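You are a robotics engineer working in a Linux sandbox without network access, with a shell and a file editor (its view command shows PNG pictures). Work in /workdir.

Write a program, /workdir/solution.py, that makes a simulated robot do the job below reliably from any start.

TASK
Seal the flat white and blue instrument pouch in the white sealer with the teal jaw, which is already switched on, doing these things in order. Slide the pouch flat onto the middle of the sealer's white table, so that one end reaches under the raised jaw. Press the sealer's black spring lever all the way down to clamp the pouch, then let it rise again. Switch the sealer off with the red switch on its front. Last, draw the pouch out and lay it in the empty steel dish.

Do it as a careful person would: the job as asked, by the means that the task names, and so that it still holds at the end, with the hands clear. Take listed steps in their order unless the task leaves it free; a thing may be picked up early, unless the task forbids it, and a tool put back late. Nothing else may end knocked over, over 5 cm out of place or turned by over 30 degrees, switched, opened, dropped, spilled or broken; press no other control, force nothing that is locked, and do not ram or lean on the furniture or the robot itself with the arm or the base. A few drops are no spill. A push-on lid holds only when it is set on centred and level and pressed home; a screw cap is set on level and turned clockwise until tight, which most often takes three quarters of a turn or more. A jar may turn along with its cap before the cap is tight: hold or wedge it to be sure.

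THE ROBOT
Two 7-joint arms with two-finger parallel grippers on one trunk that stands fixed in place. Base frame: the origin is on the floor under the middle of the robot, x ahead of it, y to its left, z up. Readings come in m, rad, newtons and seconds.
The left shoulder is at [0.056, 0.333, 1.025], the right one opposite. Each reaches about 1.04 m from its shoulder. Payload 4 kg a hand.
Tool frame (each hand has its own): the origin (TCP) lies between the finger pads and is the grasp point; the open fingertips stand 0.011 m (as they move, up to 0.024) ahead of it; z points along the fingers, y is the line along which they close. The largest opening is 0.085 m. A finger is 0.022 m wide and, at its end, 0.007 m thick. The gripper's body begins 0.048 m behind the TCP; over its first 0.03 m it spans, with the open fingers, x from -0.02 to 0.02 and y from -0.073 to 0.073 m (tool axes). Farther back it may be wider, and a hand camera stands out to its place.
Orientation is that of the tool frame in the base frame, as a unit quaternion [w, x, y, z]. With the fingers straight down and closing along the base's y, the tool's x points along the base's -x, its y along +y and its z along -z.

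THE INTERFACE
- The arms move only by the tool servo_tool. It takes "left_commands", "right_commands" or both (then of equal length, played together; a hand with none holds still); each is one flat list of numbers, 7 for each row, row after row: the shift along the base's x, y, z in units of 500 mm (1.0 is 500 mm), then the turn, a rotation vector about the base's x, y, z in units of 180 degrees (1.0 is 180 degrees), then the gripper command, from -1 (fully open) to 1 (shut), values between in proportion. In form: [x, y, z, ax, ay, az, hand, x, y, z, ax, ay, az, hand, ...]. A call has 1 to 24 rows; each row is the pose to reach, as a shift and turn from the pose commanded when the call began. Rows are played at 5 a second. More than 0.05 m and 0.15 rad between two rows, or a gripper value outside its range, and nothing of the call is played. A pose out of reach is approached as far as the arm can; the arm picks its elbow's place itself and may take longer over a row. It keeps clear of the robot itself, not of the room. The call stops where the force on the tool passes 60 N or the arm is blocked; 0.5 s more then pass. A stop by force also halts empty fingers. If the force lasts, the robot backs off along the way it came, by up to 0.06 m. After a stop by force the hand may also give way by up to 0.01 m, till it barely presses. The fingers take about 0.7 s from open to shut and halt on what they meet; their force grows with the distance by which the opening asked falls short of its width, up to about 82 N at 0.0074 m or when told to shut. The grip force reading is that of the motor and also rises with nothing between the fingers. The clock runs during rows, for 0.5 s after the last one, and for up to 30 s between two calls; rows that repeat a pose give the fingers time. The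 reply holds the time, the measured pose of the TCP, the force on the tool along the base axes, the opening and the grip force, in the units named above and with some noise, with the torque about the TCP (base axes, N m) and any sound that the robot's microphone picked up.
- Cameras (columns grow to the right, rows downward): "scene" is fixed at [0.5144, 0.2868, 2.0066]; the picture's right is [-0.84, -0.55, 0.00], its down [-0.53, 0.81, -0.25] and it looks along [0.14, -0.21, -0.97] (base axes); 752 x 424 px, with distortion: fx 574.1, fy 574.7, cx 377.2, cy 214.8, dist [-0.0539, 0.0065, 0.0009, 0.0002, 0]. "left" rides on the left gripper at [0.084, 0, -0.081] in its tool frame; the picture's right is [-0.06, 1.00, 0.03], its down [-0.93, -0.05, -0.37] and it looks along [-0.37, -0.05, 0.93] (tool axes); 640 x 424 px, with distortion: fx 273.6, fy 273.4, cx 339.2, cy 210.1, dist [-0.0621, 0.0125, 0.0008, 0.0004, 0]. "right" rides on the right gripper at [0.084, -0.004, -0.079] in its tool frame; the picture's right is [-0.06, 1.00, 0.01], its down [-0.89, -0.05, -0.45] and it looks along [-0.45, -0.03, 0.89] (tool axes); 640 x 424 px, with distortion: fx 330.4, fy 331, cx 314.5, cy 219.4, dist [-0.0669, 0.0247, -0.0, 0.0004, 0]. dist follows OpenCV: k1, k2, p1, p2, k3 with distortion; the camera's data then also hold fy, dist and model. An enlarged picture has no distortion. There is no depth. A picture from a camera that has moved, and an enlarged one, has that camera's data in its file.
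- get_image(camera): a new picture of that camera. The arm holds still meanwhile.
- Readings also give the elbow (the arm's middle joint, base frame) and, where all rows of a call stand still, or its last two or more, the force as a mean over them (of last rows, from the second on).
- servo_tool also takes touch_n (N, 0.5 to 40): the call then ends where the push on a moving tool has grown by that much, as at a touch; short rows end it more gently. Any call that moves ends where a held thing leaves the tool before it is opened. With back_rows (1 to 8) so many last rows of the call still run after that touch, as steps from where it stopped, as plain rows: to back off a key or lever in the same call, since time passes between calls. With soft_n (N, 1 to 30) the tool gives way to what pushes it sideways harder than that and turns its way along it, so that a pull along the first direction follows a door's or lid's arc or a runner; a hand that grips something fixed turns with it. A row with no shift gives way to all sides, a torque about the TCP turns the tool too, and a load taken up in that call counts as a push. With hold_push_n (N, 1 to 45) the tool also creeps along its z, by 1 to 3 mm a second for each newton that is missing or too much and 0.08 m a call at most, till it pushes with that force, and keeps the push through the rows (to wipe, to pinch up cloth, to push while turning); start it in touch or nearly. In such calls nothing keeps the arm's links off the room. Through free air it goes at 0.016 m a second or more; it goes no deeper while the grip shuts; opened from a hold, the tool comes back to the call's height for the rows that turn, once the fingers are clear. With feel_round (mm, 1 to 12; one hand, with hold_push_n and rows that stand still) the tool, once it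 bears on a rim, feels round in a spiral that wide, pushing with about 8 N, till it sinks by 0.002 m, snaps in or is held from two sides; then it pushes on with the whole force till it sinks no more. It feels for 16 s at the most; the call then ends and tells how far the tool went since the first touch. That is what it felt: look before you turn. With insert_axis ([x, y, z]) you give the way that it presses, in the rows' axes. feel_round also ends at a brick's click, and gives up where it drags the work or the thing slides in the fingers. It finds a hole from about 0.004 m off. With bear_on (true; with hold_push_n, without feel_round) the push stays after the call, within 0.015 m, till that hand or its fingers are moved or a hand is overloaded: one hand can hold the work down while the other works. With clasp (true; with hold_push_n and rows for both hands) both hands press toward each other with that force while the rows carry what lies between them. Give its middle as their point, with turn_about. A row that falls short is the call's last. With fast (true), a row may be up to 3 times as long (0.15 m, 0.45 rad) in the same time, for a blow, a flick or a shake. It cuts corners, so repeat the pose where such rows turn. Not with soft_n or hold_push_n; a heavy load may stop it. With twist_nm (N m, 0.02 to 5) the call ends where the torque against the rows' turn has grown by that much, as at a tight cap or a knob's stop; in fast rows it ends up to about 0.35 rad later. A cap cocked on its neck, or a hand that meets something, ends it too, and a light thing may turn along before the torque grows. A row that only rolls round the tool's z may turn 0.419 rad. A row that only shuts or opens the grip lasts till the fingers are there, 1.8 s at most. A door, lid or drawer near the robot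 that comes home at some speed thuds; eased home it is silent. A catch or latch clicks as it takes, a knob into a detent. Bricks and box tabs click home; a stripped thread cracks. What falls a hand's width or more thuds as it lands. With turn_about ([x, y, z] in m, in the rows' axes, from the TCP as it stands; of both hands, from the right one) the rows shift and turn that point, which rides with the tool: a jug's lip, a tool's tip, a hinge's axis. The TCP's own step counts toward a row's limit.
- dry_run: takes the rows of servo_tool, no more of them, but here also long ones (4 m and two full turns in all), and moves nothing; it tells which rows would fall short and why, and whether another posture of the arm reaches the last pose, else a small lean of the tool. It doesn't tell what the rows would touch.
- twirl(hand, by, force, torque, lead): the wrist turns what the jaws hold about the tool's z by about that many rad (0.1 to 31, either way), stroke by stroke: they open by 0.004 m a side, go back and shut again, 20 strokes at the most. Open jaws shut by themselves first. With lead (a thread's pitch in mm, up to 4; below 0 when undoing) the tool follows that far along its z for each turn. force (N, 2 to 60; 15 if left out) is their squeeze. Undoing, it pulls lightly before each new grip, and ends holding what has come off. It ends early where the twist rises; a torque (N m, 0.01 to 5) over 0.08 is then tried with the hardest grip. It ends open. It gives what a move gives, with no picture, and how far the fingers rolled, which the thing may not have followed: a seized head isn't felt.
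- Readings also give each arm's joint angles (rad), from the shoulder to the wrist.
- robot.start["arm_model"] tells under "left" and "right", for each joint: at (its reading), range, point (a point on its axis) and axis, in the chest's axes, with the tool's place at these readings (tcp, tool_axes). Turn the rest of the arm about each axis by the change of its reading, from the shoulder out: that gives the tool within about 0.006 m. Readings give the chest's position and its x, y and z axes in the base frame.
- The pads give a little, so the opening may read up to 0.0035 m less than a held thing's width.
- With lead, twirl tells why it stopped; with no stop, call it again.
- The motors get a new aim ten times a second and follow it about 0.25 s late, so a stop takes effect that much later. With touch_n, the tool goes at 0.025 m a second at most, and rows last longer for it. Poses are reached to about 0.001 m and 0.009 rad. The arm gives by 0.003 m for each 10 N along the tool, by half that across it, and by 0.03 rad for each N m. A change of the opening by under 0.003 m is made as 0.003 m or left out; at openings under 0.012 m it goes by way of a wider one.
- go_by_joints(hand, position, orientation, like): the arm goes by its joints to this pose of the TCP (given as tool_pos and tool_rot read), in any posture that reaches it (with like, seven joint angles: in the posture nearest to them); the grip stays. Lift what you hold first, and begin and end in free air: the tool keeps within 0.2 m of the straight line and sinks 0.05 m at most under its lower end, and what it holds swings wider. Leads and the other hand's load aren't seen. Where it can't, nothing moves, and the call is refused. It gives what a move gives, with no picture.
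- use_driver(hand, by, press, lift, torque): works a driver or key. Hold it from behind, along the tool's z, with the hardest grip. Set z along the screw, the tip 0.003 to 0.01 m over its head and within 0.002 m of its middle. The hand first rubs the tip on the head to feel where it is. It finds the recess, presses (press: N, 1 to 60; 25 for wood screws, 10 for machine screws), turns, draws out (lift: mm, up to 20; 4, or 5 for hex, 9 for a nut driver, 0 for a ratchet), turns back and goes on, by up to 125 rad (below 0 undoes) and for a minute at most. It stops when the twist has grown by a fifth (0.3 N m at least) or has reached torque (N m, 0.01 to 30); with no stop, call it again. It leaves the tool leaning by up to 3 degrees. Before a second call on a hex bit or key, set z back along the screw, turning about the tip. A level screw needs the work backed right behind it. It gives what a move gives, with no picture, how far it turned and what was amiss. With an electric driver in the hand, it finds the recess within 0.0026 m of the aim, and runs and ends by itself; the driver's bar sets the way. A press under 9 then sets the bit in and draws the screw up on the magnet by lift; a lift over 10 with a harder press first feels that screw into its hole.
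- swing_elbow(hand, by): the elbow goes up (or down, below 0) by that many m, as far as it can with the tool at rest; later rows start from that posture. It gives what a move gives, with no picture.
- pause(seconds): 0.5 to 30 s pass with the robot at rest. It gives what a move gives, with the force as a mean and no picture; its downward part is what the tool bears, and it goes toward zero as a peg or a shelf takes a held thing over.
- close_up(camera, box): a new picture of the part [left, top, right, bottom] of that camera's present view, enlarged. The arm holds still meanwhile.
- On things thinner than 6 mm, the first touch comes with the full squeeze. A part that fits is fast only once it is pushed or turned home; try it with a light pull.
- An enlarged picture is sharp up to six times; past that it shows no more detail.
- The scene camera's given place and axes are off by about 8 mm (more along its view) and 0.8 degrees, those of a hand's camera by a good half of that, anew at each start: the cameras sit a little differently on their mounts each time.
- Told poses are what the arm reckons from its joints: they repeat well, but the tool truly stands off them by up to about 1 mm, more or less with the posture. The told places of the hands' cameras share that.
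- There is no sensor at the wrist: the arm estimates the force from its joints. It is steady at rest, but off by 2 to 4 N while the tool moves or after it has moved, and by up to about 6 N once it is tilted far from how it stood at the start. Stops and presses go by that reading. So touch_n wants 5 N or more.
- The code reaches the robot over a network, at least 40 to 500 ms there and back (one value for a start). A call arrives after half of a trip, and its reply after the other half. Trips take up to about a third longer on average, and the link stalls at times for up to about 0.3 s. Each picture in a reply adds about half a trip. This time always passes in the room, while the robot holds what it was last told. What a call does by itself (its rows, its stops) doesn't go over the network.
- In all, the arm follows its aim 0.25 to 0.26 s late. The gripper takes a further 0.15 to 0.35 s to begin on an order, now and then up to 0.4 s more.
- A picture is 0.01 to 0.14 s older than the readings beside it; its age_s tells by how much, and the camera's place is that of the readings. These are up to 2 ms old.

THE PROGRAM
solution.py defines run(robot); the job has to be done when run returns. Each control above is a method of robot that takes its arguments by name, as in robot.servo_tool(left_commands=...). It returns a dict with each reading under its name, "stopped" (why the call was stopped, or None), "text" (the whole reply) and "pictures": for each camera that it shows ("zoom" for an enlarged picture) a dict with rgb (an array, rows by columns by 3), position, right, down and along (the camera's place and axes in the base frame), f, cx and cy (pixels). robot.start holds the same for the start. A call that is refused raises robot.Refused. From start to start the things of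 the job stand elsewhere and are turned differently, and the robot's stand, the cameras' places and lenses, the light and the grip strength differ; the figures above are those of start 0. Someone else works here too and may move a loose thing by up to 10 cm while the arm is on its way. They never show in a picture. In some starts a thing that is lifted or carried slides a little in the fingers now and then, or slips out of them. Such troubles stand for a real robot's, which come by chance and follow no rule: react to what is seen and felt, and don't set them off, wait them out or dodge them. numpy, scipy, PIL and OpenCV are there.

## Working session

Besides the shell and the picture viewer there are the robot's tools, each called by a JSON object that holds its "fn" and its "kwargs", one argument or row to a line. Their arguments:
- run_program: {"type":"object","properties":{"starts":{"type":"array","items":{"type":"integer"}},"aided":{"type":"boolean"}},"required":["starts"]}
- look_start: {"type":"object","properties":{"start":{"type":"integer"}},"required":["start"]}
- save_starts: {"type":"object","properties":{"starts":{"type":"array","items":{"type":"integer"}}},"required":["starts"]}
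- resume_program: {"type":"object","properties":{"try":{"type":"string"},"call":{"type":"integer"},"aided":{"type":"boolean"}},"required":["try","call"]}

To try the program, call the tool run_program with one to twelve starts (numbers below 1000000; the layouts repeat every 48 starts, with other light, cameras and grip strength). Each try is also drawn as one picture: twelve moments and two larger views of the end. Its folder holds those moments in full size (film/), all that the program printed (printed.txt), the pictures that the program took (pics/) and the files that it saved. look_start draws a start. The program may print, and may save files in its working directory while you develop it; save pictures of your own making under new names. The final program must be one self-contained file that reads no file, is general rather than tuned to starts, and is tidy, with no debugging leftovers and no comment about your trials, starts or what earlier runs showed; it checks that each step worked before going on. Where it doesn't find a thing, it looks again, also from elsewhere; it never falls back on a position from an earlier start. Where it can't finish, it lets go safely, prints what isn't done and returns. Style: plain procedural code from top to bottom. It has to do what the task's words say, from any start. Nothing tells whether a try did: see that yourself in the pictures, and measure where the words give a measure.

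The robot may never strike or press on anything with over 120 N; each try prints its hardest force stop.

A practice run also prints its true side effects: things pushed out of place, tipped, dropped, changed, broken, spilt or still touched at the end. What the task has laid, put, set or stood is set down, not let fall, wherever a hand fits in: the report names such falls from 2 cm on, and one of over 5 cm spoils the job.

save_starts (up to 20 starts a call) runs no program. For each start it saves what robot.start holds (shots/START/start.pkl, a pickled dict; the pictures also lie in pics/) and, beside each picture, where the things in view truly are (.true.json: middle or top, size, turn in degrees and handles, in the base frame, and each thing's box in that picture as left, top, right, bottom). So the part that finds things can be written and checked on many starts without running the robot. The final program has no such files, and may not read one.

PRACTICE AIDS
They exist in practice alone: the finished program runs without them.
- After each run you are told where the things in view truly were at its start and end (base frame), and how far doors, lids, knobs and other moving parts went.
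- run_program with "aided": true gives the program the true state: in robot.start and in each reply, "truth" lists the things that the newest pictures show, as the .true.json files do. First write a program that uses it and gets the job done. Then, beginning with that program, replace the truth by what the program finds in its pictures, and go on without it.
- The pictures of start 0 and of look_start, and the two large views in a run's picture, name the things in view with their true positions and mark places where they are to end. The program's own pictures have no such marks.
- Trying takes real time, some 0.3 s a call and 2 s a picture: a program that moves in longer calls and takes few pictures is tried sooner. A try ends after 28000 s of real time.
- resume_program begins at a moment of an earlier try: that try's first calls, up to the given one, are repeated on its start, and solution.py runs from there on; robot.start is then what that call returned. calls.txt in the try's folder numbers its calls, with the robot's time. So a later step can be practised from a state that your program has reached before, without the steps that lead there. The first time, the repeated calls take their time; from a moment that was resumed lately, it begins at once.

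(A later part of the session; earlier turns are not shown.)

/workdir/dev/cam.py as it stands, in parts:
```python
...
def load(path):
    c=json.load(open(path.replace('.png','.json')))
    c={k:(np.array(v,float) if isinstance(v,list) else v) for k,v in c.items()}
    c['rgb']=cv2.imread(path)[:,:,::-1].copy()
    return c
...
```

```bash
cd /workdir && cat dev/base.py dev/kin.py
```

```text
import numpy as np
import cv2
from scipy.spatial.transform import Rotation as Rot

UP = np.array([0.0, 0.0, 1.0])
S = {}

def keep(r):
    S['r'] = r
    return r

def pose(hand):
    r = S['r']
    w, x, y, z = r[hand + '_tool_rot']
    return np.array(r[hand + '_tool_pos'], float), Rot.from_quat([x, y, z, w])

def tool(yaw, pitch=0.0, roll=0.0):
    """Fingers down, heading yaw; pitch leans the fingers toward the heading."""
    return Rot.from_euler('z', yaw) * Rot.from_euler('y', np.pi - pitch) * Rot.from_euler('z', roll)

def gcmd(opening):
    return float(np.clip(1 - 2 * opening / 0.085, -1, 1))

def move(robot, hand, pts, grip=None, step=0.04, turn=0.13, hold=0, **kw):
    if grip is not None:
        S[hand + 'g'] = grip
    g = S.get(hand + 'g', -1.0)
    p, R = pose(hand)
    seq = []
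    a, A = p, R
    for b, B in pts:
        b = np.array(b, float)
        rv = (B * A.inv()).as_rotvec()
        n = max(1, int(np.ceil(max(np.linalg.norm(b - a) / step, np.linalg.norm(rv) / turn))))
        for i in range(1, n + 1):
            seq.append((a + (b - a) * i / n, Rot.from_rotvec(rv * i / n) * A))
        a, A = b, B
    seq += [(a, A)] * hold
    while seq:
        part, seq = seq[:20], seq[20:]
        rows = []
        for b, B in part:
            rows += list((b - p) / 0.5) + list((B * R.inv()).as_rotvec() / np.pi) + [g]
        r = keep(robot.servo_tool(**{hand + '_commands': [float(v) for v in rows]}, **kw))
        for k in r:
            if 'reach' in k: print('REACH', r[k])
        if r['stopped']:
            S[hand + 'c'] = None
            pass
            return r
        p, R = part[-1]
        S[hand + 'c'] = (p, R)
    return r

def show(tag, hand):
    r = S['r']
    print(tag, 't', r['clock'], 'p', r[hand + '_tool_pos'], 'F', r[hand + '_ft_force'], 'T', r[hand + '_torque'], 'open', r[hand + '_opening'], 'gf', r[hand + '_gripper_force'], 'q', r[hand + '_joint angles'], {k: v for k, v in r.items() if 'sound' in k or 'hear' in k}, (r['stopped'] or '')[:70])

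def truth(r):
    for t in r.get('truth') or []:
        S.setdefault('T', {})[t['name']] = t
    return S['T']

def frame(heading, dip, roll=0.0):
    """Fingers along heading, dip below level; roll 0 has the camera on top."""
    return Rot.from_euler('ZYZ', [heading, np.pi / 2 + dip, np.pi + roll])

def way(a):
    return np.array([np.cos(a), np.sin(a), 0.0])

def forward(model, q):
    n = len(q)
    R = np.tile(np.eye(3), (n, 1, 1)); t = np.tile(model['chest'], (n, 1))
    points, axes = [], []
    for j in range(7):
        a, p = model['axis'][j], model['point'][j]
        points.append(R @ p + t); axes.append(R @ a)
        R = R @ Rot.from_rotvec(np.outer(q[:, j] - model['at'][j], a)).as_matrix()
        t = points[-1] - R @ p
    return R @ model['tcp'] + t, R @ model['tool_axes'].T, np.stack(points, 1), np.stack(axes, 1)

def solve(model, q, p, R, steps):
    for i in range(steps + 1):
        tcp, M, points, axes = forward(model, q)
        err = np.hstack([p - tcp, 0.3 * (R * Rot.from_matrix(M).inv()).as_rotvec()])
        if i == steps:
            return q, np.linalg.norm(err, axis=1), points
        J = np.concatenate([np.cross(axes, tcp[:, None] - points), 0.3 * axes], 2)
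        dq = (J @ np.linalg.solve(J.transpose(0, 2, 1) @ J + 1e-4 * np.eye(6), err[..., None]))[..., 0]
        q = q + dq / np.maximum(1, np.abs(dq).max(1, keepdims=True) / 0.5)

def dense(path, step=0.04, turn=0.13):
    out = []
    for (a, A), (b, B) in zip(path, path[1:]):
        rv = (B * A.inv()).as_rotvec()
        n = max(1, int(np.ceil(max(np.linalg.norm(b - a) / step, np.linalg.norm(rv) / turn))))
        out += [(a + (b - a) * i / n, Rot.from_rotvec(rv * i / n) * A) for i in range(1, n + 1)]
    return out

def arm(start, hand):
    m = {k: np.array(v, float) for k, v in start['arm_model'][hand].items()}
    m['axis'] /= np.linalg.norm(m['axis'], axis=1, keepdims=True)
    m['chest'] = np.array(start['chest position'])
    return m

def postures(model, path, now=None):
    lo, hi = model['range'].T
    q = np.random.default_rng(0).uniform(lo, hi, (150, 7)) * [0.5, 0.5, 0.5, 1, 1, 1, 1]
    q[:, 1] = np.abs(q[:, 1])
    q, err, points = solve(model, q, *path[0], 30)
    q = first = (q + np.pi) % (2 * np.pi) - np.pi
    score = np.full(len(q), 0.6)
    low = np.full(len(q), 9.0)
    for p, R in path[:1] + dense(path):
        new, err, points = solve(model, q, p, R, 3)
        room = np.minimum(new - lo, hi - new).min(1)
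        rise = points[:, 3, 2] - points[:, 1, 2]
        score = np.minimum.reduce([score, room, 4 * (rise - 0.05), 0.9 - 1.5 * np.abs(new - q).max(1), 1 - err / 0.002])
        low = np.minimum(low, rise)
        q = new
    merit = score + low - (0 if now is None else 0.03 * np.abs(first - now).sum(1))
    order = [i for i in np.argsort(-merit) if score[i] > 0.03]
    return [(score[i], first[i], q[i]) for i in order]

def goj(robot, hand, path):
    opts = postures(arm(robot.start, hand), path, np.array(S['r'][hand + '_joint angles']))
    print('options', len(opts))
    for sc, q, qe in opts[:6]:
        try:
            r = keep(robot.go_by_joints(hand=hand, position=path[0][0].tolist(), orientation=np.roll(path[0][1].as_quat(), 1).tolist(), like=q.tolist()))
            print('goj', round(sc, 2), q.round(2), qe.round(2)); show('goj', hand)
            return True
        except robot.Refused as e:
            print('refused', q.round(2), e)
    return False
```

```bash
cd /workdir && cat dev/aid1.py && cat dev/cam.py dev/t1.py dev/pk.py dev/mont.py
```

```text
import pickle
def log(*a):
    with open('log.txt', 'a') as f: print(*a, file=f)

def snap(robot, cam, tag):
    r = robot.get_image(camera=cam)
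    T = truth(r)
    S['n'] = S.get('n', 0) + 1
    pickle.dump(dict(pic=r['pictures'][cam], cam=cam, truth=dict(T), now={k: v for k, v in S['r'].items() if k not in ('pictures', 'truth')}), open('s%02d_%s.pkl' % (S['n'], tag), 'wb'))
    p = T['instrument pouch']
    log(tag, 'POUCH', p['centre'], p['yaw'], p['tilt'], p['foot_top_z'], 'lever', T['sealer lever']['now'], 'sw', T.get('pouch sealer power switch', {}).get('now'), 'dish', T['instrument dish']['centre'], T['instrument dish']['yaw'])
    return np.array(p['centre'][:2] + [p['centre'][2] - 0.0046, np.radians(p['yaw'] + 90)])

def facing(P, heading):
    return np.r_[P[:3], heading + wrap(P[3] - heading, np.pi)]

def holding(point, local, R):
    return point - R.apply(local), R

def press_pose(P, dip, w, lift=0.0, ahead=0.0):
    return holding(at(P, [ahead, 0, lift]), [-0.011 if dip < 80 * DEG else 0, 0, tip_lead(w)], frame(P[3], dip))

def prop_pose(P, slope, dip, w, side, depth=0.017, lift=0.0):
    near = at(P, [0.085 - 0.17 * np.cos(slope), 0, 0.17 * np.sin(slope) + lift])
    R = frame(P[3], dip, side * np.pi / 2)
    return near + frame(P[3], dip).apply([w / 2, 0, depth - tip_lead(w)]), R

PARK = {'left': (np.array([0.36, 0.42, 1.15]), frame(0, 80 * DEG)), 'right': (np.array([0.40, -0.30, 1.15]), frame(0, 80 * DEG))}

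def drag(robot, h, P, goals, dip, ahead, tag, F=4):
    w = 0.042
    move(robot, h, [press_pose(P, dip, w, 0.05, ahead)], grip=gcmd(w))
    P = facing(snap(robot, h, tag + '_above'), P[3])
    move(robot, h, [press_pose(P, dip, w, 0.05, ahead), press_pose(P, dip, w, 0.012, ahead)])
    move(robot, h, [press_pose(P, dip, w, -0.01, ahead)], step=0.003, touch_n=6); show('touch', h)
    for G in goals:
        P = facing(snap(robot, h, tag + '_on'), P[3])
        p, R = pose(h)
        log('goal', G.round(3))
        move(robot, h, [(p, R)] * 2 + [(at(np.r_[G[:2], P[2], G[3]], within(P, p)), Rot.from_euler('z', G[3] - P[3]) * R)], step=0.012, turn=0.09, hold_push_n=F, insert_axis=[0, 0, -1]); show('drag', h)
        P = G
    p, R = pose(h)
    move(robot, h, [(p + 0.01 * UP, R), (p + 0.01 * UP - R.apply([0, 0, 0.06]), R)])
    return facing(snap(robot, h, tag + '_after'), P[3])

def pick_path(P, side):
    d = 20 * DEG
    return [prop_pose(shifted(P, -0.05), 0, d, 0.03, side, lift=0.10), prop_pose(shifted(P, -0.04), 0, d, 0.03, side, lift=-0.006), prop_pose(P, 0, d, 0.03, side, lift=-0.006)] + [prop_pose(P, a * DEG, d, 0.03, side) for a in (0, 4, 8, 12, 14.9)]

def pick(robot, h, P, side, rest):
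    path = pick_path(P, side)
    move(robot, h, [pose(h)], grip=gcmd(0.03))
    goj(robot, h, path + rest)
    move(robot, h, path[1:2], step=0.025); show('pre', h)
    snap(robot, h, 'prepick')
    move(robot, h, path[2:], step=0.01, touch_n=8); show('under', h)
    snap(robot, h, 'propped')
    move(robot, h, [pose(h)], grip=1, hold=2); show('shut', h)
    snap(robot, h, 'held')

def run(robot):
    keep(robot.start); S['keys'] = set(robot.start)
    T = truth(robot.start)
    SL = np.array(T['sealer table']['top'] + [np.radians(T['sealer table']['yaw'] + 90)])
    z0 = SL[2] - 0.05
    pic = robot.start['pictures']['scene']
    _, E = front_edge(pic, SL, z0)
    _, Ps = search(pic, shifted(E, 0.16, -0.15), (.18, .6), [('blue', 0), ('log', 0)], rate_pouch, np.arange(0, 360, 6) * DEG)
    E[:2] += np.array(T['instrument pouch']['centre'][:2]) - Ps[:2]
    h = 'left'
    view = (at(SL, [-0.19, 0, 0.09]), frame(SL[3], 40 * DEG))
    goj(robot, h, [(np.array([0.5, 0.22, 1.1]), frame(0, 60 * DEG)), view])
    move(robot, h, [view]); show('view', h)
    P = facing(snap(robot, h, 'sealer'), -45 * DEG)
    goj(robot, 'right', [PARK['right']])
    D = np.array(T['instrument dish']['centre'][:2] + [z0 + 0.002, np.radians(T['instrument dish']['yaw'])])
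    y = max(0.08, D[1] + 0.22)
    St = shifted(E, 0.035, y - E[1])
    move(robot, h, [press_pose(P, 90 * DEG, 0.04, 0.10)])
    P = drag(robot, h, P, [shifted(St, 0.06), St, St], 90 * DEG, 0, 'counter')
    snap(robot, 'scene', 'atedge')
    move(robot, h, [(pose(h)[0] + 0.1 * UP, pose(h)[1]), PARK[h]])
    h = 'right'; side = 1; d = 20 * DEG
    G = shifted(SL, -0.06)
    carry = [prop_pose(P, d, d, 0, side, lift=0.01), prop_pose(np.r_[P[:2], G[2], P[3]], d, d, 0, side, lift=0.012), prop_pose(G, d, d, 0, side, lift=0.012), prop_pose(G, d, d, 0, side, lift=0.001)]
    pick(robot, h, P, side, carry + pick_path(G, side)[::-1])
    move(robot, h, carry, step=0.025); show('carried', h)
    snap(robot, 'scene', 'ontable')
    move(robot, h, [pose(h)], grip=gcmd(0.03), hold=1)
    move(robot, h, pick_path(G, side)[:0:-1], step=0.01); show('released', h)
    snap(robot, h, 'released')
    move(robot, h, pick_path(G, side)[:1] + [pick_path(shifted(G, -0.1, -0.2), side)[0]])
    goj(robot, h, [PARK[h]])
    h = 'left'
    move(robot, h, [(np.array([0.48, 0.22, 1.1]), frame(0, 60 * DEG)), view]); show('view', h)
    P = facing(snap(robot, h, 'table'), SL[3])
    P = drag(robot, h, P, [SL, SL], 50 * DEG, -0.025, 'in')
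    def lever(a):
        bar = np.array([0.14, 0, 0.03]) + Rot.from_euler('y', -a * DEG).apply([-0.105, 0, 0.09])
        return holding(at(SL, bar), [-0.022, 0, 0.005], frame(SL[3], 30 * DEG))
    p, R = lever(-8)
    move(robot, h, [(p - 0.10 * way(SL[3]), R), (p, R)], grip=1); show('hover', h)
    snap(robot, h, 'lever')
    for a in (0, 5, 15, 24):
        move(robot, h, [lever(a - 2), lever(a)], step=0.008); show('lever %d %s' % (a, lever(a)[0].round(4)), h)
    snap(robot, h, 'lever')
    move(robot, h, [lever(28), lever(34)], step=0.002, touch_n=10); show('lever end %s' % lever(28)[0].round(4), h)
    keep(robot.pause(seconds=2)); show('hold', h)
    snap(robot, h, 'lever')
    move(robot, h, [lever(a) for a in range(24, -9, -4)] + [(p - 0.10 * way(SL[3]), R), view], step=0.03)
    snap(robot, h, 'risen')
    def sw(u, z):
        return holding(at(SL, [u, -0.075, z]), [0.011, 0, 0.024], frame(SL[3], 55 * DEG))
    swview = (at(SL, [-0.165, -0.075, 0.01]), frame(SL[3], 30 * DEG))
    move(robot, h, [swview]); show('swview', h)
    snap(robot, h, 'switch_on')
    move(robot, h, [sw(-0.125, -0.029)], step=0.02); show('sw', h)
    for F in (8, 16, 28, 40):
        move(robot, h, [sw(-0.116, -0.029), sw(-0.111, -0.031), sw(-0.095, -0.033)], step=0.002, touch_n=F); show('push %d' % F, h)
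        move(robot, h, [sw(-0.125, -0.029)], step=0.02)
        snap(robot, h, 'switch_near')
        if S['T']['pouch sealer power switch']['now'] < -8: break
    move(robot, h, [swview])
    snap(robot, h, 'switch_off')
    move(robot, h, [view])
    P = facing(snap(robot, h, 'table'), SL[3])
    P = drag(robot, h, P, [G, G], 50 * DEG, -0.025, 'out')
    move(robot, h, [view, (np.array([0.48, 0.22, 1.1]), frame(0, 60 * DEG)), PARK[h]])
    h = 'right'
    dview = (D[:3] + [-0.06, 0, 0.10], frame(0, 65 * DEG))
    move(robot, h, [dview], grip=-1); show('dview', h)
    snap(robot, h, 'dish')
    D = np.array(T['instrument dish']['centre'][:2] + [z0 + 0.002, np.radians(T['instrument dish']['yaw'])])
    D = facing(D, 10 * DEG)
    e = 30 * DEG
    carry = [prop_pose(P, d, d, 0, side, lift=0.008), prop_pose(shifted(P, -0.15), d, d, 0, side, lift=0.008), prop_pose(D, e, e, 0, side, lift=0.05), prop_pose(D, e, e, 0, side, lift=0.025)]
    w = 0.045
    down = [prop_pose(D, a * DEG, b * DEG, w, side) for a, b in ((22, 30), (19, 35), (16, 40), (13, 45), (11, 48))]
    down += [prop_pose(D, 10 * DEG, 48 * DEG, w, side, depth=0.009), prop_pose(D, 8 * DEG, 48 * DEG, w, side, depth=0.0), prop_pose(shifted(D, -0.012), 8 * DEG, 48 * DEG, w, side, depth=0.0)]
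    pick(robot, h, P, side, carry + down)
    move(robot, h, carry, step=0.025); show('carried', h)
    snap(robot, 'scene', 'overdish')
    snap(robot, h, 'overdish')
    move(robot, h, [prop_pose(D, e, e, 0, side, lift=0.002)], step=0.008); show('low', h)
    move(robot, h, [pose(h)], grip=gcmd(w), hold=1)
    snap(robot, h, 'opened')
    move(robot, h, down[:5], step=0.008, turn=0.06); show('down', h)
    snap(robot, h, 'down')
    move(robot, h, down[5:], step=0.003, turn=0.06); show('down', h)
    snap(robot, h, 'down')
    move(robot, h, [(pose(h)[0] + 0.12 * UP, pose(h)[1])])
    goj(robot, h, [(dview[0] + 0.06 * UP, dview[1]), dview])
    move(robot, h, [dview], grip=-1)
    snap(robot, h, 'final')
import cv2, json, numpy as np, glob
def load(path):
    c=json.load(open(path.replace('.png','.json')))
    c={k:(np.array(v,float) if isinstance(v,list) else v) for k,v in c.items()}
    c['rgb']=cv2.imread(path)[:,:,::-1].copy()
    return c
def project(c,P):
    P=np.asarray(P,float); d=P-c['position']
    z=d@c['along']; x=d@c['right']/z; y=d@c['down']/z
    k1,k2,p1,p2,k3=c.get('dist',np.zeros(5)); r=x*x+y*y; s=1+k1*r+k2*r*r+k3*r**3
    return np.stack([c['cx']+c['f']*(x*s+2*p1*x*y+p2*(r+2*x*x)), c['cy']+c.get('fy',c['f'])*(y*s+p1*(r+2*y*y)+2*p2*x*y)],-1)
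def ortho(c,o,u,v,a,b,res):
    A,B=np.meshgrid(np.arange(a[0],a[1],res),np.arange(b[0],b[1],res))
    px=project(c,o+A[...,None]*u+B[...,None]*v).astype(np.float32)
    return cv2.remap(c['rgb'],px[...,0],px[...,1],cv2.INTER_CUBIC)
def grid(im,a,b,res,step=0.01):
    im=im[:,:,::-1].copy()
    for k in range(int(np.ceil(a[0]/step)),int(a[1]/step)+1):
        x=int(round((k*step-a[0])/res)); im[::6,min(x,im.shape[1]-1)]=(0,0,255) if k%5==0 else (0,160,0)
        if k%2==0: cv2.putText(im,str(int(round(k*step*1000))),(x-8,12),0,0.35,(0,0,255),1)
    for k in range(int(np.ceil(b[0]/step)),int(b[1]/step)+1):
        y=int(round((k*step-b[0])/res)); im[min(y,im.shape[0]-1),::6]=(0,0,255) if k%5==0 else (0,160,0)
        if k%2==0: cv2.putText(im,str(int(round(k*step*1000))),(0,y+4),0,0.35,(0,0,255),1)
    return im
def truth(s):
    T={}
    for f in glob.glob(f'/workdir/shots/{s}/pics/*.true.json'):
        for t in json.load(open(f))['things']: T[t['name']]=t
    return T
from vision import *
import cam,pickle,time,sys
from mont import mont
ims=[];ER=[]
for s in range(36):
    st=pickle.load(open(f'/workdir/shots/{s}/start.pkl','rb')); T=cam.truth(s); pic=st['pictures']['scene']
    t=time.time()
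    ss,S=search(pic,np.array([.85,.15,.91,0]),(.25,.4),[('log',0),('teal',0.04),('log',0.12)],rate_sealer,np.arange(-45,46,2)*DEG)
    se,E=front_edge(pic,S,0.86)
    zone=shifted(E,0.16,-0.15)
    sp,P=search(pic,zone,(.18,.6),[('blue',0),('log',0)],rate_pouch,np.arange(0,360,6)*DEG)
    sd,D=search(pic,zone,(.18,.6),[('log',0.014)],rate_dish,np.arange(0,180,4)*DEG)
    e=lambda X,p,y,per:f"{np.hypot(X[0]-p[0],X[1]-p[1])*1000:4.0f}{wrap(X[3]/DEG-y,per):3.0f}"
    p,d,b=T['instrument pouch'],T['instrument dish'],T['sealer table']
    q=[]
    for h in ('left','right'):
        er,k=mount_error(st['pictures'][h],np.array(st[h+'_tool_pos']),Rot.from_quat(np.roll(st[h+'_tool_rot'],-1)),st[h+'_opening']); q.append(round(k,2)); ER.append(np.r_[er[:3]*1000,er[3:]/DEG,k])
    print(f"{s:2d} P {sp:.2f}{e(P,p['centre'],p['yaw']+90,360)} D {sd:.3f}{e(D,d['centre'],d['yaw'],180)} E {se:.2f} {within(E,S[:3])[0]:.3f} {E[3]/DEG:.0f} {(S[3]-E[3])/DEG:.0f} {q[0]} {q[1]}")
    im=pic['rgb'][:,:,::-1].copy()
    for u in project(pic,at(E,[[0,y,0] for y in np.arange(-.5,.4,.05)])): cv2.circle(im,tuple(u.round().astype(int).tolist()),4,(0,0,255),-1)
    ims.append(im)
mont(ims,'/workdir/view/a.png',6,0.4)
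ER=np.array(ER); ER=ER[ER[:,-1]>0.9]; print(len(ER),ER.mean(0).round(2),ER.std(0).round(2))
import sys,pickle,glob,cv2,numpy as np
from mont import mont
d=sys.argv[1]; ims=[]
for n in sys.argv[4:]:
    f=glob.glob(f'{d}/s{int(n):02d}_*.pkl')[0]
    im=pickle.load(open(f,'rb'))['pic']['rgb'][:,:640,::-1].copy(); cv2.putText(im,f.split('/')[-1],(5,20),0,0.7,(0,0,255),2); ims.append(im)
mont(ims,'/workdir/view/a.png',int(sys.argv[2]),float(sys.argv[3]))
import cv2,sys,numpy as np
def mont(files,out,cols=3,scale=1):
    ims=[cv2.imread(f) if isinstance(f,str) else f for f in files]
    h=max(i.shape[0] for i in ims);w=max(i.shape[1] for i in ims)
    rows=(len(ims)+cols-1)//cols
    M=np.zeros((rows*h,cols*w,3),np.uint8)
    for k,i in enumerate(ims):
        i=i.copy()
        if isinstance(files[k],str): cv2.putText(i,files[k][-34:],(5,15),0,0.5,(0,0,255),1)
        M[k//cols*h:k//cols*h+i.shape[0],k%cols*w:k%cols*w+i.shape[1]]=i
    if scale!=1: M=cv2.resize(M,None,fx=scale,fy=scale,interpolation=cv2.INTER_AREA if scale<1 else cv2.INTER_CUBIC)
    cv2.imwrite(out,M)
if __name__=='__main__':
    mont(sys.argv[4:],sys.argv[1],int(sys.argv[2]),float(sys.argv[3]))
```

```bash
cd /workdir && ls runs/007_start3 runs/007_start3/* | head -100; cat runs/007_start3/log.txt | cut -c1-170; cat dev/m3.py; python3 -c "
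import pickle
st=pickle.load(open('shots/0/start.pkl','rb'))
for k,v in st.items():
    if k not in('pictures','text'): print(k, v)
print({k:(v if k!='rgb' else v.shape) for k,v in st['pictures']['left'].items()})
"; nproc
```

```text
runs/007_start3/calls.txt
runs/007_start3/film.png
runs/007_start3/log.txt
runs/007_start3/printed.txt
runs/007_start3/s01_sealer.pkl
runs/007_start3/s02_counter_above.pkl
runs/007_start3/s03_counter_on.pkl
runs/007_start3/s04_counter_on.pkl
runs/007_start3/s05_counter_on.pkl
runs/007_start3/s06_counter_after.pkl
runs/007_start3/s07_atedge.pkl
runs/007_start3/s08_prepick.pkl
runs/007_start3/s09_propped.pkl
runs/007_start3/s10_held.pkl
runs/007_start3/s11_ontable.pkl
runs/007_start3/s12_released.pkl
runs/007_start3/s13_table.pkl
runs/007_start3/s14_in_above.pkl
runs/007_start3/s15_in_on.pkl
runs/007_start3/s16_in_on.pkl
runs/007_start3/s17_in_after.pkl
runs/007_start3/s18_lever.pkl
runs/007_start3/s19_lever.pkl
runs/007_start3/s20_lever.pkl
runs/007_start3/s21_risen.pkl
runs/007_start3/s22_switch_on.pkl
runs/007_start3/s23_switch_near.pkl
runs/007_start3/s24_switch_off.pkl
runs/007_start3/s25_table.pkl
runs/007_start3/s26_out_above.pkl
runs/007_start3/s27_out_on.pkl
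runs/007_start3/s28_out_on.pkl
runs/007_start3/s29_out_after.pkl
runs/007_start3/s30_dish.pkl
runs/007_start3/s31_prepick.pkl
runs/007_start3/s32_propped.pkl
runs/007_start3/s33_held.pkl
runs/007_start3/s34_overdish.pkl
runs/007_start3/s35_overdish.pkl
runs/007_start3/s36_opened.pkl
runs/007_start3/s37_down.pkl
runs/007_start3/s38_down.pkl
runs/007_start3/s39_final.pkl
runs/007_start3/solution.py

runs/007_start3:
calls.txt
film
film.png
log.txt
pics
printed.txt
s01_sealer.pkl
s02_counter_above.pkl
s03_counter_on.pkl
s04_counter_on.pkl
s05_counter_on.pkl
s06_counter_after.pkl
s07_atedge.pkl
s08_prepick.pkl
s09_propped.pkl
s10_held.pkl
s11_ontable.pkl
s12_released.pkl
s13_table.pkl
s14_in_above.pkl
s15_in_on.pkl
s16_in_on.pkl
s17_in_after.pkl
s18_lever.pkl
s19_lever.pkl
s20_lever.pkl
s21_risen.pkl
s22_switch_on.pkl
s23_switch_near.pkl
s24_switch_off.pkl
s25_table.pkl
s26_out_above.pkl
s27_out_on.pkl
s28_out_on.pkl
s29_out_after.pkl
s30_dish.pkl
s31_prepick.pkl
s32_propped.pkl
s33_held.pkl
s34_overdish.pkl
s35_overdish.pkl
s36_opened.pkl
s37_down.pkl
s38_down.pkl
s39_final.pkl
solution.py

runs/007_start3/film:
00_0s.png
01_24s.png
02_40s.png
03_58s.png
04_72s.png
05_90s.png
options 117
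goj 0.6 [ 0.59 -0.    0.23  1.82  0.24  0.84 -0.48] [ 0.78  0.43  0.64  1.93  0.67  0.03 -1.02]
goj t 7.5 p [0.5003, 0.22, 1.0998] F [0.5, 0.1, -1.1] T [-0.16, -0.04, -0.05] open 0.0851 gf 0.1 q [0.3, 0.005, -0.061, 1.813, 0.237, 0.843, -0.478] {} 
view t 9.8 p [0.671, 0.219, 1.0059] F [2.5, 0.6, -0.5] T [-0.35, 0.2, 0.03] open 0.0851 gf 0.1 q [0.766, 0.428, 0.609, 1.927, 1.077, 0.042, -1.421] {} 
sealer POUCH [0.634, 0.341, 0.87] -173.0 0 [0.866, 0.875] lever -0.0 sw 12.0 dish [0.582, -0.206, 0.874] 8.0
options 91
goj 0.6 [ 0.2  -0.07  0.1   1.6   0.03  1.43 -0.11] [ 0.2  -0.07  0.1   1.6   0.03  1.43 -0.11]
goj t 18.8 p [0.3998, -0.2998, 1.1501] F [-0.1, 1.5, 1.0] T [-0.04, 0.04, -0.15] open 0.0851 gf 0.1 q [0.332, -0.068, 0.213, 1.606, 0.033, 1.433, -0.12] {} 
counter_above POUCH [0.634, 0.341, 0.87] -173.0 0 [0.866, 0.875] lever -0.0 sw 12.0 dish [0.582, -0.206, 0.874] 8.0
touch t 28.2 p [0.6349, 0.3411, 0.8891] F [0.0, 0.8, 1.1] T [-0.05, -0.08, 0.02] open 0.042 gf 0.0 q [-0.461, 0.984, -1.018, 1.215, 0.812, 1.354, 0.946] {'stopped in row 
counter_on POUCH [0.634, 0.341, 0.87] -173.0 0 [0.866, 0.875] lever -0.0 sw 12.0 dish [0.582, -0.206, 0.874] 8.0
goal [0.596 0.085 0.866 0.052]
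drag t 35.3 p [0.596, 0.0872, 0.8889] F [-0.8, 2.0, 3.2] T [-0.14, -0.04, -0.02] open 0.0425 gf 0.1 q [0.145, 0.869, -0.607, 1.173, 0.487, 1.232, -0.789] {} 
counter_on POUCH [0.596, 0.087, 0.87] -88.0 0 [0.866, 0.875] lever -0.0 sw 12.0 dish [0.582, -0.206, 0.874] 8.0
goal [0.536 0.082 0.866 0.052]
drag t 38.2 p [0.5368, 0.0816, 0.8889] F [-0.1, 0.3, 3.9] T [-0.08, -0.22, -0.03] open 0.0425 gf 0.3 q [0.148, 0.759, -0.607, 1.401, 0.461, 1.114, -0.901] {} 
counter_on POUCH [0.537, 0.081, 0.87] -87.0 0 [0.866, 0.875] lever -0.0 sw 12.0 dish [0.582, -0.206, 0.874] 8.0
goal [0.536 0.082 0.866 0.052]
drag t 40.2 p [0.5352, 0.082, 0.8888] F [0.6, 0.8, 4.6] T [-0.19, -0.15, -0.02] open 0.0425 gf 0.7 q [0.148, 0.757, -0.607, 1.407, 0.459, 1.112, -0.901] {} 
counter_after POUCH [0.534, 0.082, 0.87] -87.0 0 [0.866, 0.875] lever -0.0 sw 12.0 dish [0.582, -0.206, 0.874] 8.0
atedge POUCH [0.534, 0.082, 0.87] -87.0 0 [0.866, 0.875] lever -0.0 sw 12.0 dish [0.582, -0.206, 0.874] 8.0
options 83
goj 0.49 [ 1.28  0.64 -0.23  2.03 -1.54 -1.31 -1.05] [ 0.97  0.94 -0.14  1.09 -1.57 -0.97 -0.32]
goj t 57.7 p [0.3975, 0.075, 0.9819] F [1.4, -0.1, -0.1] T [0.26, 0.22, -0.21] open 0.0299 gf 0.0 q [1.293, 0.639, -0.215, 2.028, -1.545, -1.3, -1.054] {} 
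pre t 59.5 p [0.4083, 0.0752, 0.8756] F [0.3, -1.3, 0.1] T [0.24, 0.13, -0.09] open 0.0299 gf 0.0 q [1.311, 0.911, -0.157, 2.026, -1.419, -1.314, -1.326] {} 
prepick POUCH [0.534, 0.082, 0.87] -87.0 0 [0.866, 0.875] lever -0.0 sw 12.0 dish [0.582, -0.206, 0.874] 8.0
under t 64.6 p [0.4536, 0.0773, 0.9256] F [-0.1, -1.3, -1.9] T [0.44, -0.15, -0.05] open 0.0299 gf 0.2 q [1.206, 0.784, -0.148, 2.005, -1.372, -1.232, -1.178] {} 
propped POUCH [0.538, 0.082, 0.892] -86.0 15 [0.865, 0.918] lever -0.0 sw 12.0 dish [0.582, -0.206, 0.874] 8.0
shut t 67.1 p [0.4536, 0.0775, 0.9256] F [0.3, -0.2, -1.7] T [0.3, -0.19, -0.38] open 0.0011 gf 14.8 q [1.204, 0.782, -0.15, 2.004, -1.374, -1.227, -1.173] {} 
held POUCH [0.542, 0.083, 0.899] -86.0 19 [0.866, 0.931] lever -0.0 sw 12.0 dish [0.582, -0.206, 0.874] 8.0
carried t 72.1 p [0.7197, 0.2222, 0.9777] F [0.1, -0.2, 0.2] T [0.37, 0.28, -0.2] open 0.0011 gf 13.8 q [0.92, 1.082, -0.119, 0.962, -1.538, -0.895, -0.33] {} 
ontable POUCH [0.808, 0.227, 0.949] -86.0 20 [0.916, 0.983] lever -0.0 sw 12.0 dish [0.582, -0.206, 0.874] 8.0
released t 78.0 p [0.6752, 0.2194, 0.9276] F [1.7, -1.4, -0.1] T [0.31, 0.23, -0.09] open 0.0299 gf 0.0 q [0.983, 1.089, -0.086, 1.126, -1.45, -0.934, -0.552] {} 
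released POUCH [0.802, 0.227, 0.92] -86.0 0 [0.916, 0.925] lever -0.0 sw 12.0 dish [0.582, -0.206, 0.874] 8.0
options 91
goj 0.6 [ 0.72 -0.09  0.55  1.62  0.08  1.43 -0.17] [ 0.72 -0.09  0.55  1.62  0.08  1.43 -0.17]
goj t 89.8 p [0.3998, -0.2992, 1.1503] F [-0.2, 0.6, -0.7] T [-0.02, 0.06, -0.14] open 0.0299 gf 0.0 q [0.705, -0.096, 0.543, 1.62, 0.072, 1.428, -0.161] {} 
view t 94.3 p [0.6708, 0.2202, 1.0066] F [1.4, -0.7, -1.1] T [-0.13, 0.06, 0.25] open 0.042 gf 0.1 q [0.127, 0.405, -0.253, 1.904, 1.599, 0.384, -1.803] {} 
table POUCH [0.802, 0.227, 0.92] -86.0 0 [0.916, 0.925] lever -0.0 sw 12.0 dish [0.582, -0.206, 0.874] 8.0
in_above POUCH [0.802, 0.227, 0.92] -86.0 0 [0.916, 0.925] lever -0.0 sw 12.0 dish [0.582, -0.206, 0.874] 8.0
touch t 101.5 p [0.7704, 0.2253, 0.9409] F [0.9, 0.2, -0.6] T [-0.18, 0.13, 0.01] open 0.042 gf 0.3 q [-0.105, 0.763, -0.585, 1.463, 1.203, 0.6, -1.18] {'stopped in row 8
in_on POUCH [0.802, 0.226, 0.92] -86.0 0 [0.916, 0.925] lever -0.0 sw 12.0 dish [0.582, -0.206, 0.874] 8.0
goal [0.861 0.229 0.916 0.052]
drag t 104.3 p [0.8294, 0.2301, 0.9407] F [0.4, 0.1, 3.1] T [-0.18, 0.08, 0.06] open 0.0425 gf 0.2 q [-0.105, 0.89, -0.625, 1.216, 1.119, 0.677, -0.972] {} 
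in_on POUCH [0.861, 0.231, 0.92] -86.0 0 [0.916, 0.925] lever -0.0 sw 12.0 dish [0.582, -0.206, 0.874] 8.0
goal [0.861 0.229 0.916 0.052]
drag t 106.3 p [0.8304, 0.2288, 0.9407] F [2.3, 1.0, 5.1] T [-0.34, 0.27, -0.02] open 0.0425 gf 0.3 q [-0.112, 0.89, -0.632, 1.222, 1.121, 0.663, -0.953] {} 
in_after POUCH [0.861, 0.228, 0.92] -87.0 0 [0.916, 0.925] lever -0.0 sw 12.0 dish [0.582, -0.206, 0.874] 8.0
hover t 110.7 p [0.9166, 0.232, 1.0719] F [2.7, 0.4, -1.1] T [-0.4, 0.12, 0.07] open 0.0 gf 16.9 q [0.033, 0.82, -0.339, 1.07, 1.166, 0.435, -1.07] {} 
lever POUCH [0.861, 0.228, 0.92] -87.0 0 [0.916, 0.925] lever -0.0 sw 12.0 dish [0.582, -0.206, 0.874] 8.0
lever 0 [0.9026 0.2312 1.0576] t 113.4 p [0.9031, 0.231, 1.0572] F [3.4, -0.7, -0.7] T [-0.23, 0.31, 0.14] open 0.0 gf 17.7 q [0.073, 0.791, -0.248, 1.164, 1.241, 0.372, 
lever 5 [0.8952 0.2308 1.0481] t 114.7 p [0.8978, 0.2318, 1.0535] F [7.1, -0.8, 3.3] T [-0.14, 0.0, 0.2] open 0.0 gf 11.4 q [0.096, 0.773, -0.194, 1.208, 1.286, 0.326, -1
lever 15 [0.8829 0.2301 1.0273] t 116.6 p [0.8835, 0.231, 1.0352] F [8.8, 0.2, 9.0] T [-0.23, 0.01, 0.11] open 0.0 gf 10.5 q [0.15, 0.754, -0.091, 1.297, 1.44, 0.265, -1.
lever 24 [0.8751 0.2297 1.0071] t 118.4 p [0.8741, 0.2306, 1.0169] F [2.4, 2.2, 18.2] T [-0.26, 0.16, 0.03] open 0.0 gf 11.0 q [0.208, 0.754, 0.007, 1.358, 1.616, 0.222, 
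lever POUCH [0.861, 0.228, 0.92] -87.0 0 [0.916, 0.925] lever 20.0 sw 12.0 dish [0.582, -0.206, 0.874] 8.0
lever end [0.8727 0.2296 0.9977] t 123.6 p [0.8786, 0.2297, 1.0152] F [13.5, -1.0, 13.6] T [-0.34, 0.26, -0.06] open 0.0 gf 11.7 q [0.171, 0.77, -0.061, 1.377, 1.911, 0.2
hold t 126.4 p [0.8785, 0.2297, 1.0151] F [12.8, -0.8, 12.8] T [-0.32, 0.13, -0.05] open 0.0 gf 11.0 q [0.171, 0.77, -0.059, 1.375, 1.908, 0.271, -2.011] {} 
lever POUCH [0.861, 0.228, 0.92] -87.0 0 [0.916, 0.925] lever 19.6 sw 12.0 dish [0.582, -0.206, 0.874] 8.0
risen POUCH [0.861, 0.228, 0.92] -87.0 0 [0.916, 0.925] lever -0.0 sw 12.0 dish [0.582, -0.206, 0.874] 8.0
swview t 134.8 p [0.6999, 0.1456, 0.9259] F [1.8, 0.8, -1.8] T [-0.27, 0.06, -0.07] open 0.0 gf 17.3 q [0.251, 0.716, -0.346, 1.923, 2.218, 0.794, -2.487] {} 
switch_on POUCH [0.861, 0.228, 0.92] -87.0 0 [0.916, 0.925] lever -0.0 sw 12.0 dish [0.582, -0.206, 0.874] 8.0
sw t 137.5 p [0.7172, 0.1465, 0.8998] F [1.2, -0.1, -0.1] T [-0.23, 0.18, 0.08] open 0.0 gf 16.9 q [0.079, 0.766, -0.517, 1.524, 1.162, 0.639, -1.3] {} 
push 8 t 140.7 p [0.7317, 0.147, 0.8977] F [0.9, -0.2, -1.8] T [-0.12, 0.14, 0.1] open 0.0 gf 10.7 q [0.073, 0.796, -0.522, 1.468, 1.14, 0.654, -1.248] {'heard': 'click',
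switch_near POUCH [0.861, 0.228, 0.92] -87.0 0 [0.916, 0.925] lever -0.0 sw -12.0 dish [0.582, -0.206, 0.874] 8.0
switch_off POUCH [0.861, 0.228, 0.92] -87.0 0 [0.916, 0.925] lever -0.0 sw -12.0 dish [0.582, -0.206, 0.874] 8.0
table POUCH [0.861, 0.228, 0.92] -87.0 0 [0.916, 0.925] lever -0.0 sw -12.0 dish [0.582, -0.206, 0.874] 8.0
out_above POUCH [0.861, 0.228, 0.92] -87.0 0 [0.916, 0.925] lever -0.0 sw -12.0 dish [0.582, -0.206, 0.874] 8.0
touch t 155.0 p [0.8303, 0.2271, 0.9409] F [1.5, 0.1, -0.3] T [-0.21, 0.12, 0.07] open 0.0425 gf 0.0 q [-0.112, 0.892, -0.641, 1.229, 1.154, 0.668, -0.99] {'stopped in ro
out_on POUCH [0.861, 0.228, 0.92] -87.0 0 [0.916, 0.925] lever -0.0 sw -12.0 dish [0.582, -0.206, 0.874] 8.0
goal [0.801 0.226 0.916 0.052]
drag t 157.7 p [0.7711, 0.2255, 0.9408] F [2.0, 0.4, 2.5] T [-0.22, -0.12, 0.0] open 0.0425 gf 0.1 q [-0.106, 0.757, -0.572, 1.475, 1.213, 0.574, -1.176] {} 
out_on POUCH [0.803, 0.226, 0.92] -87.0 0 [0.916, 0.925] lever -0.0 sw -12.0 dish [0.582, -0.206, 0.874] 8.0
goal [0.801 0.226 0.916 0.052]
drag t 159.7 p [0.7691, 0.2252, 0.9406] F [2.8, 0.3, 4.0] T [-0.23, 0.05, -0.02] open 0.0429 gf 0.0 q [-0.105, 0.754, -0.571, 1.482, 1.215, 0.572, -1.183] {} 
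out_after POUCH [0.8, 0.226, 0.92] -87.0 0 [0.916, 0.925] lever -0.0 sw -12.0 dish [0.582, -0.206, 0.874] 8.0
dview t 168.9 p [0.5219, -0.2058, 0.9677] F [0.0, -0.1, 1.3] T [0.01, 0.17, -0.2] open 0.0847 gf 0.0 q [0.724, 0.251, 0.454, 1.965, 0.037, 0.541, -0.335] {} 
dish POUCH [0.8, 0.226, 0.92] -87.0 0 [0.916, 0.925] lever -0.0 sw -12.0 dish [0.582, -0.206, 0.874] 8.0
options 0
pre t 177.0 p [0.674, 0.2191, 0.9253] F [1.3, -0.1, 0.4] T [0.17, 0.3, -0.36] open 0.0299 gf 0.0 q [1.522, 1.625, 1.742, 1.155, -1.112, 0.581, -2.185] {} 
prepick POUCH [0.8, 0.226, 0.92] -87.0 0 [0.916, 0.925] lever -0.0 sw -12.0 dish [0.582, -0.206, 0.874] 8.0
under t 182.1 p [0.72, 0.2217, 0.9768] F [0.1, -0.1, -1.0] T [0.34, 0.04, -0.26] open 0.0299 gf 0.4 q [1.401, 1.532, 1.754, 0.997, -1.059, 0.627, -2.183] {} 
propped POUCH [0.804, 0.226, 0.942] -88.0 15 [0.916, 0.969] lever -0.0 sw -12.0 dish [0.582, -0.206, 0.874] 8.0
shut t 184.7 p [0.7198, 0.2218, 0.9763] F [0.8, -0.6, 0.1] T [0.4, 0.41, -0.47] open 0.0011 gf 13.8 q [1.398, 1.538, 1.765, 0.984, -1.051, 0.642, -2.206] {} 
held POUCH [0.808, 0.226, 0.949] -88.0 20 [0.916, 0.982] lever -0.0 sw -12.0 dish [0.582, -0.206, 0.874] 8.0
REACH row 5 (row 5: joint 4, 6 at its end (1 is at the shoulder); short by 0.008 m and 0.0 rad)
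carried t 193.6 p [0.5162, -0.2075, 1.007] F [0.2, 2.1, -0.4] T [0.08, 0.2, -0.47] open 0.0011 gf 14.5 q [1.044, 1.611, 2.552, 2.536, -1.925, 2.058, -0.365] {'right hand 
overdish POUCH [0.597, -0.196, 0.965] -83.0 30 [0.918, 1.011] lever -0.0 sw -12.0 dish [0.582, -0.206, 0.874] 8.0
overdish POUCH [0.597, -0.196, 0.965] -83.0 30 [0.918, 1.011] lever -0.0 sw -12.0 dish [0.582, -0.206, 0.874] 8.0
REACH row 2 (row 2: joint 4, 6 at its end (1 is at the shoulder); short by 0.009 m and 0.0 rad)
low t 195.9 p [0.5177, -0.2077, 1.0011] F [-0.6, 0.0, -0.6] T [0.32, 0.12, -0.28] open 0.0011 gf 14.0 q [1.049, 1.625, 2.539, 2.531, -1.93, 2.046, -0.382] {'right hand ou
opened POUCH [0.582, -0.212, 0.874] -82.0 0 [0.87, 0.879] lever -0.0 sw -12.0 dish [0.582, -0.206, 0.874] 8.0
REACH row 2 (row 2: joint 4, 6 at its end (1 is at the shoulder); short by 0.008 m and 0.0 rad)
down t 199.7 p [0.5195, -0.2077, 0.996] F [-0.4, -0.2, 1.1] T [0.28, 0.31, -0.28] open 0.0449 gf 0.0 q [1.047, 1.634, 2.522, 2.529, -1.944, 2.042, -0.387] {'right hand ou
down POUCH [0.582, -0.212, 0.874] -82.0 0 [0.87, 0.879] lever -0.0 sw -12.0 dish [0.582, -0.206, 0.874] 8.0
down t 208.5 p [0.4891, -0.2195, 0.9229] F [1.6, 0.6, -0.4] T [0.2, 0.29, -0.28] open 0.0449 gf 0.1 q [1.21, 1.403, 2.171, 2.473, -1.728, 1.696, -0.178] {} 
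down POUCH [0.582, -0.212, 0.874] -82.0 0 [0.87, 0.879] lever -0.0 sw -12.0 dish [0.582, -0.206, 0.874] 8.0
options 118
goj 0.54 [ 1.3   0.27  1.19  1.87 -0.26  0.75 -0.03] [ 1.16  0.35  1.05  1.99 -0.4   0.57  0.09]
goj t 215.5 p [0.5223, -0.2061, 1.0278] F [-0.1, 0.6, 0.2] T [0.0, 0.02, -0.14] open 0.0449 gf 0.0 q [1.272, 0.262, 1.148, 1.864, -0.237, 0.747, -0.049] {} 
final POUCH [0.582, -0.212, 0.874] -82.0 0 [0.87, 0.879] lever -0.0 sw -12.0 dish [0.582, -0.206, 0.874] 8.0
from vision import *
import cam,pickle,glob
from mont import mont
d='/workdir/runs/007_start3'
L=lambda n: pickle.load(open(glob.glob(f'{d}/s{n:02d}_*')[0],'rb'))
def err(s):
    h=s['cam'];n=s['now']
    return mount_error(s['pic'],np.array(n[h+'_tool_pos']),Rot.from_quat(np.roll(n[h+'_tool_rot'],-1)),n[h+'_opening'])
for n in (1,2,13,14,30,39,12):
    e,k=err(L(n)); print(n,L(n)['cam'],(e[:3]*1000).round(1),(e[3:]/DEG).round(2),k)
ER={'left':err(L(1))[0],'right':err(L(30))[0]}
def C(n): s=L(n); return corrected(s['pic'],ER[s['cam']]),s['truth']
ims=[]
a=(-.10,.10);b=(-.06,.06);r=0.00025
for n in (2,14):
    c,T=C(n);p=T['instrument pouch'];y=(p['yaw']+90)*DEG
    ims.append(cam.grid(cam.ortho(c,np.array(p['centre'][:2]+[p['foot_top_z'][0]+.0007]),way(y),way(y+np.pi/2),a,b,r),a,b,r))
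for n in (30,39):
    c,T=C(n);p=T['instrument dish'];y=p['yaw']*DEG
    ims.append(cam.grid(cam.ortho(c,np.array(p['centre'][:2]+[p['foot_top_z'][1]]),way(y),way(y+np.pi/2),a,b,r),a,b,r))
a=(-.16,.16);b=(-.125,.095);r=0.0004
for n in (1,21):
    c,T=C(n);p=T['sealer table'];y=(p['yaw']+90)*DEG
    ims.append(cam.grid(cam.ortho(c,np.array(p['top']),way(y+np.pi/2),way(y),a,b,r),a,b,r))
mont(ims,'/workdir/view/a.png',2)
ims=[]
a=(-.095,-.04);b=(-.05,.0);r=0.00012
for n in (1,22,24,25):
    c,T=C(n)
    ims.append(cam.grid(cam.ortho(c,np.array(p['top'])-0.1126*way(y),way(y+np.pi/2),UP,a,b,r),a,b,r))
mont(ims,'/workdir/view/b.png',4,0.8)
stopped None
clock 0.0
left_tool_pos [0.3768, 0.2633, 1.1844]
left_tool_rot [0.0, 0.0, 1.0, 0.0]
left_ft_force [0.0, 0.0, 0.0]
left_torque [0.0, 0.0, 0.0]
left_opening 0.0852
left_gripper_force 0.1
left_joint angles [-0.922, 0.379, -1.674, 1.358, 0.387, 1.806, 2.477]
left_elbow [0.1402, 0.4571, 1.4182]
right_tool_pos [0.3693, -0.0714, 1.1846]
right_tool_rot [0.0, 0.0, 1.0, 0.0]
right_ft_force [0.0, 0.0, 0.0]
right_torque [0.0, 0.0, 0.0]
right_opening 0.0852
right_gripper_force 0.1
right_joint angles [0.641, 0.229, -0.073, 1.154, 0.017, 1.759, 2.433]
right_elbow [0.1389, -0.2782, 1.4348]
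chest position [0.0001, 0.0001, 1.0248]
chest axes [[1.0, 0.0004, 0.0], [-0.0004, 1.0, 0.0], [0.0, 0.0, 1.0]]
arm_model {'left': {'at': [-0.92118, 0.37856, -1.67395, 1.35769, 0.38781, 1.80589, 2.47627], 'range': [[-3.05433, 3.05433], [-2.19911, 2.19911], [-3.05433, 3.05433], [0.03491, 2.53073], [-3.05433, 3.05433], [-2.04204, 2.04204], [-3.05433, 3.05433]], 'point': [[0.06, 0.33, -0.1284], [0.0557, 0.3333, 0.0], [0.0977, 0.399, 0.1955], [0.1406, 0.4566, 0.3933], [0.2959, 0.3272, 0.4444], [0.3768, 0.2635, 0.4691], [0.3769, 0.2633, 0.3017]], 'axis': [[0.0, 0.0, -1.0], [-0.7963, 0.6049, 0.0], [0.2235, 0.2943, 0.9292], [0.6411, 0.6737, -0.3676], [0.7648, -0.6003, 0.2337], [0.6174, 0.7867, 0.0002], [0.0007, -0.0003, -1.0]], 'slides': [False, False, False, False, False, False, False], 'tcp': [0.377, 0.2632, 0.1596], 'tool_axes': [[-1.0, 0.0001, -0.0007], [0.0001, 1.0, -0.0003], [0.0007, -0.0003, -1.0]]}, 'right': {'at': [0.64071, 0.22777, -0.07278, 1.15401, 0.01658, 1.75982, 2.43281], 'range': [[-3.05433, 3.05433], [-2.19911, 2.19911], [-3.05433, 3.05433], [0.03491, 2.53073], [-3.05433, 3.05433], [-2.04204, 2.04204], [-3.05433, 3.05433]], 'point': [[0.06, -0.33, -0.1284], [0.0632, -0.3343, 0.0], [0.1051, -0.311, 0.2049], [0.139, -0.2778, 0.41], [0.2903, -0.1398, 0.4494], [0.3692, -0.0719, 0.4693], [0.3691, -0.0717, 0.3019]], 'axis': [[0.0, 0.0, 1.0], [-0.5978, 0.8016, 0.0], [-0.181, -0.135, -0.9742], [-0.653, 0.7572, 0.0164], [-0.7457, -0.639, -0.1884], [-0.6507, 0.7593, 0.0001], [-0.0003, -0.0004, 1.0]], 'slides': [False, False, False, False, False, False, False], 'tcp': [0.3692, -0.0717, 0.1598], 'tool_axes': [[-1.0, 0.0003, -0.0003], [0.0003, 1.0, 0.0004], [0.0003, 0.0004, -1.0]]}}
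{'position': array([0.2934, 0.263 , 1.2653]), 'right': array([ 0.0645,  0.9975, -0.0269]), 'down': array([ 0.9267, -0.0499,  0.3723]), 'along': array([ 0.3701, -0.049 , -0.9278]), 'f': 273.6, 'cx': 339.2, 'cy': 210.1, 'fy': 273.4, 'dist': array([-0.0621,  0.0125,  0.0008,  0.0004,  0.    ]), 'model': 'radial', 'age_s': 0.11, 'rgb': (424, 640, 3)}
2
```

View /workdir/start0/pics/000_scene.png

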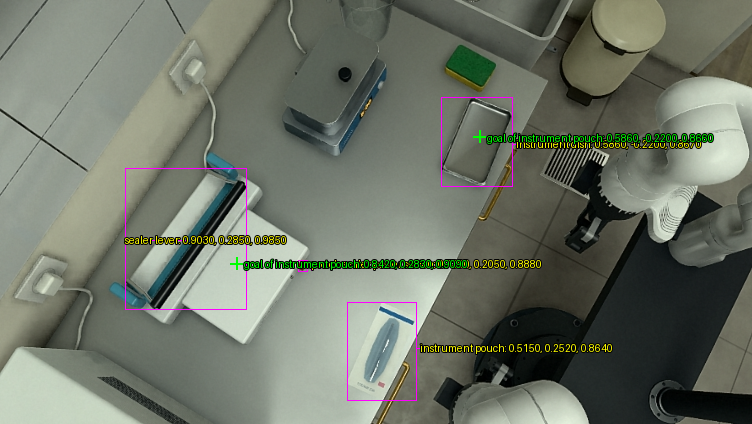

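```bash
cd /workdir/dev && python3 pk.py ../runs/007_start3 3 0.8 1 2 3 8 10 12 14 17 18 22 30 39
```

```text
(no output)
```

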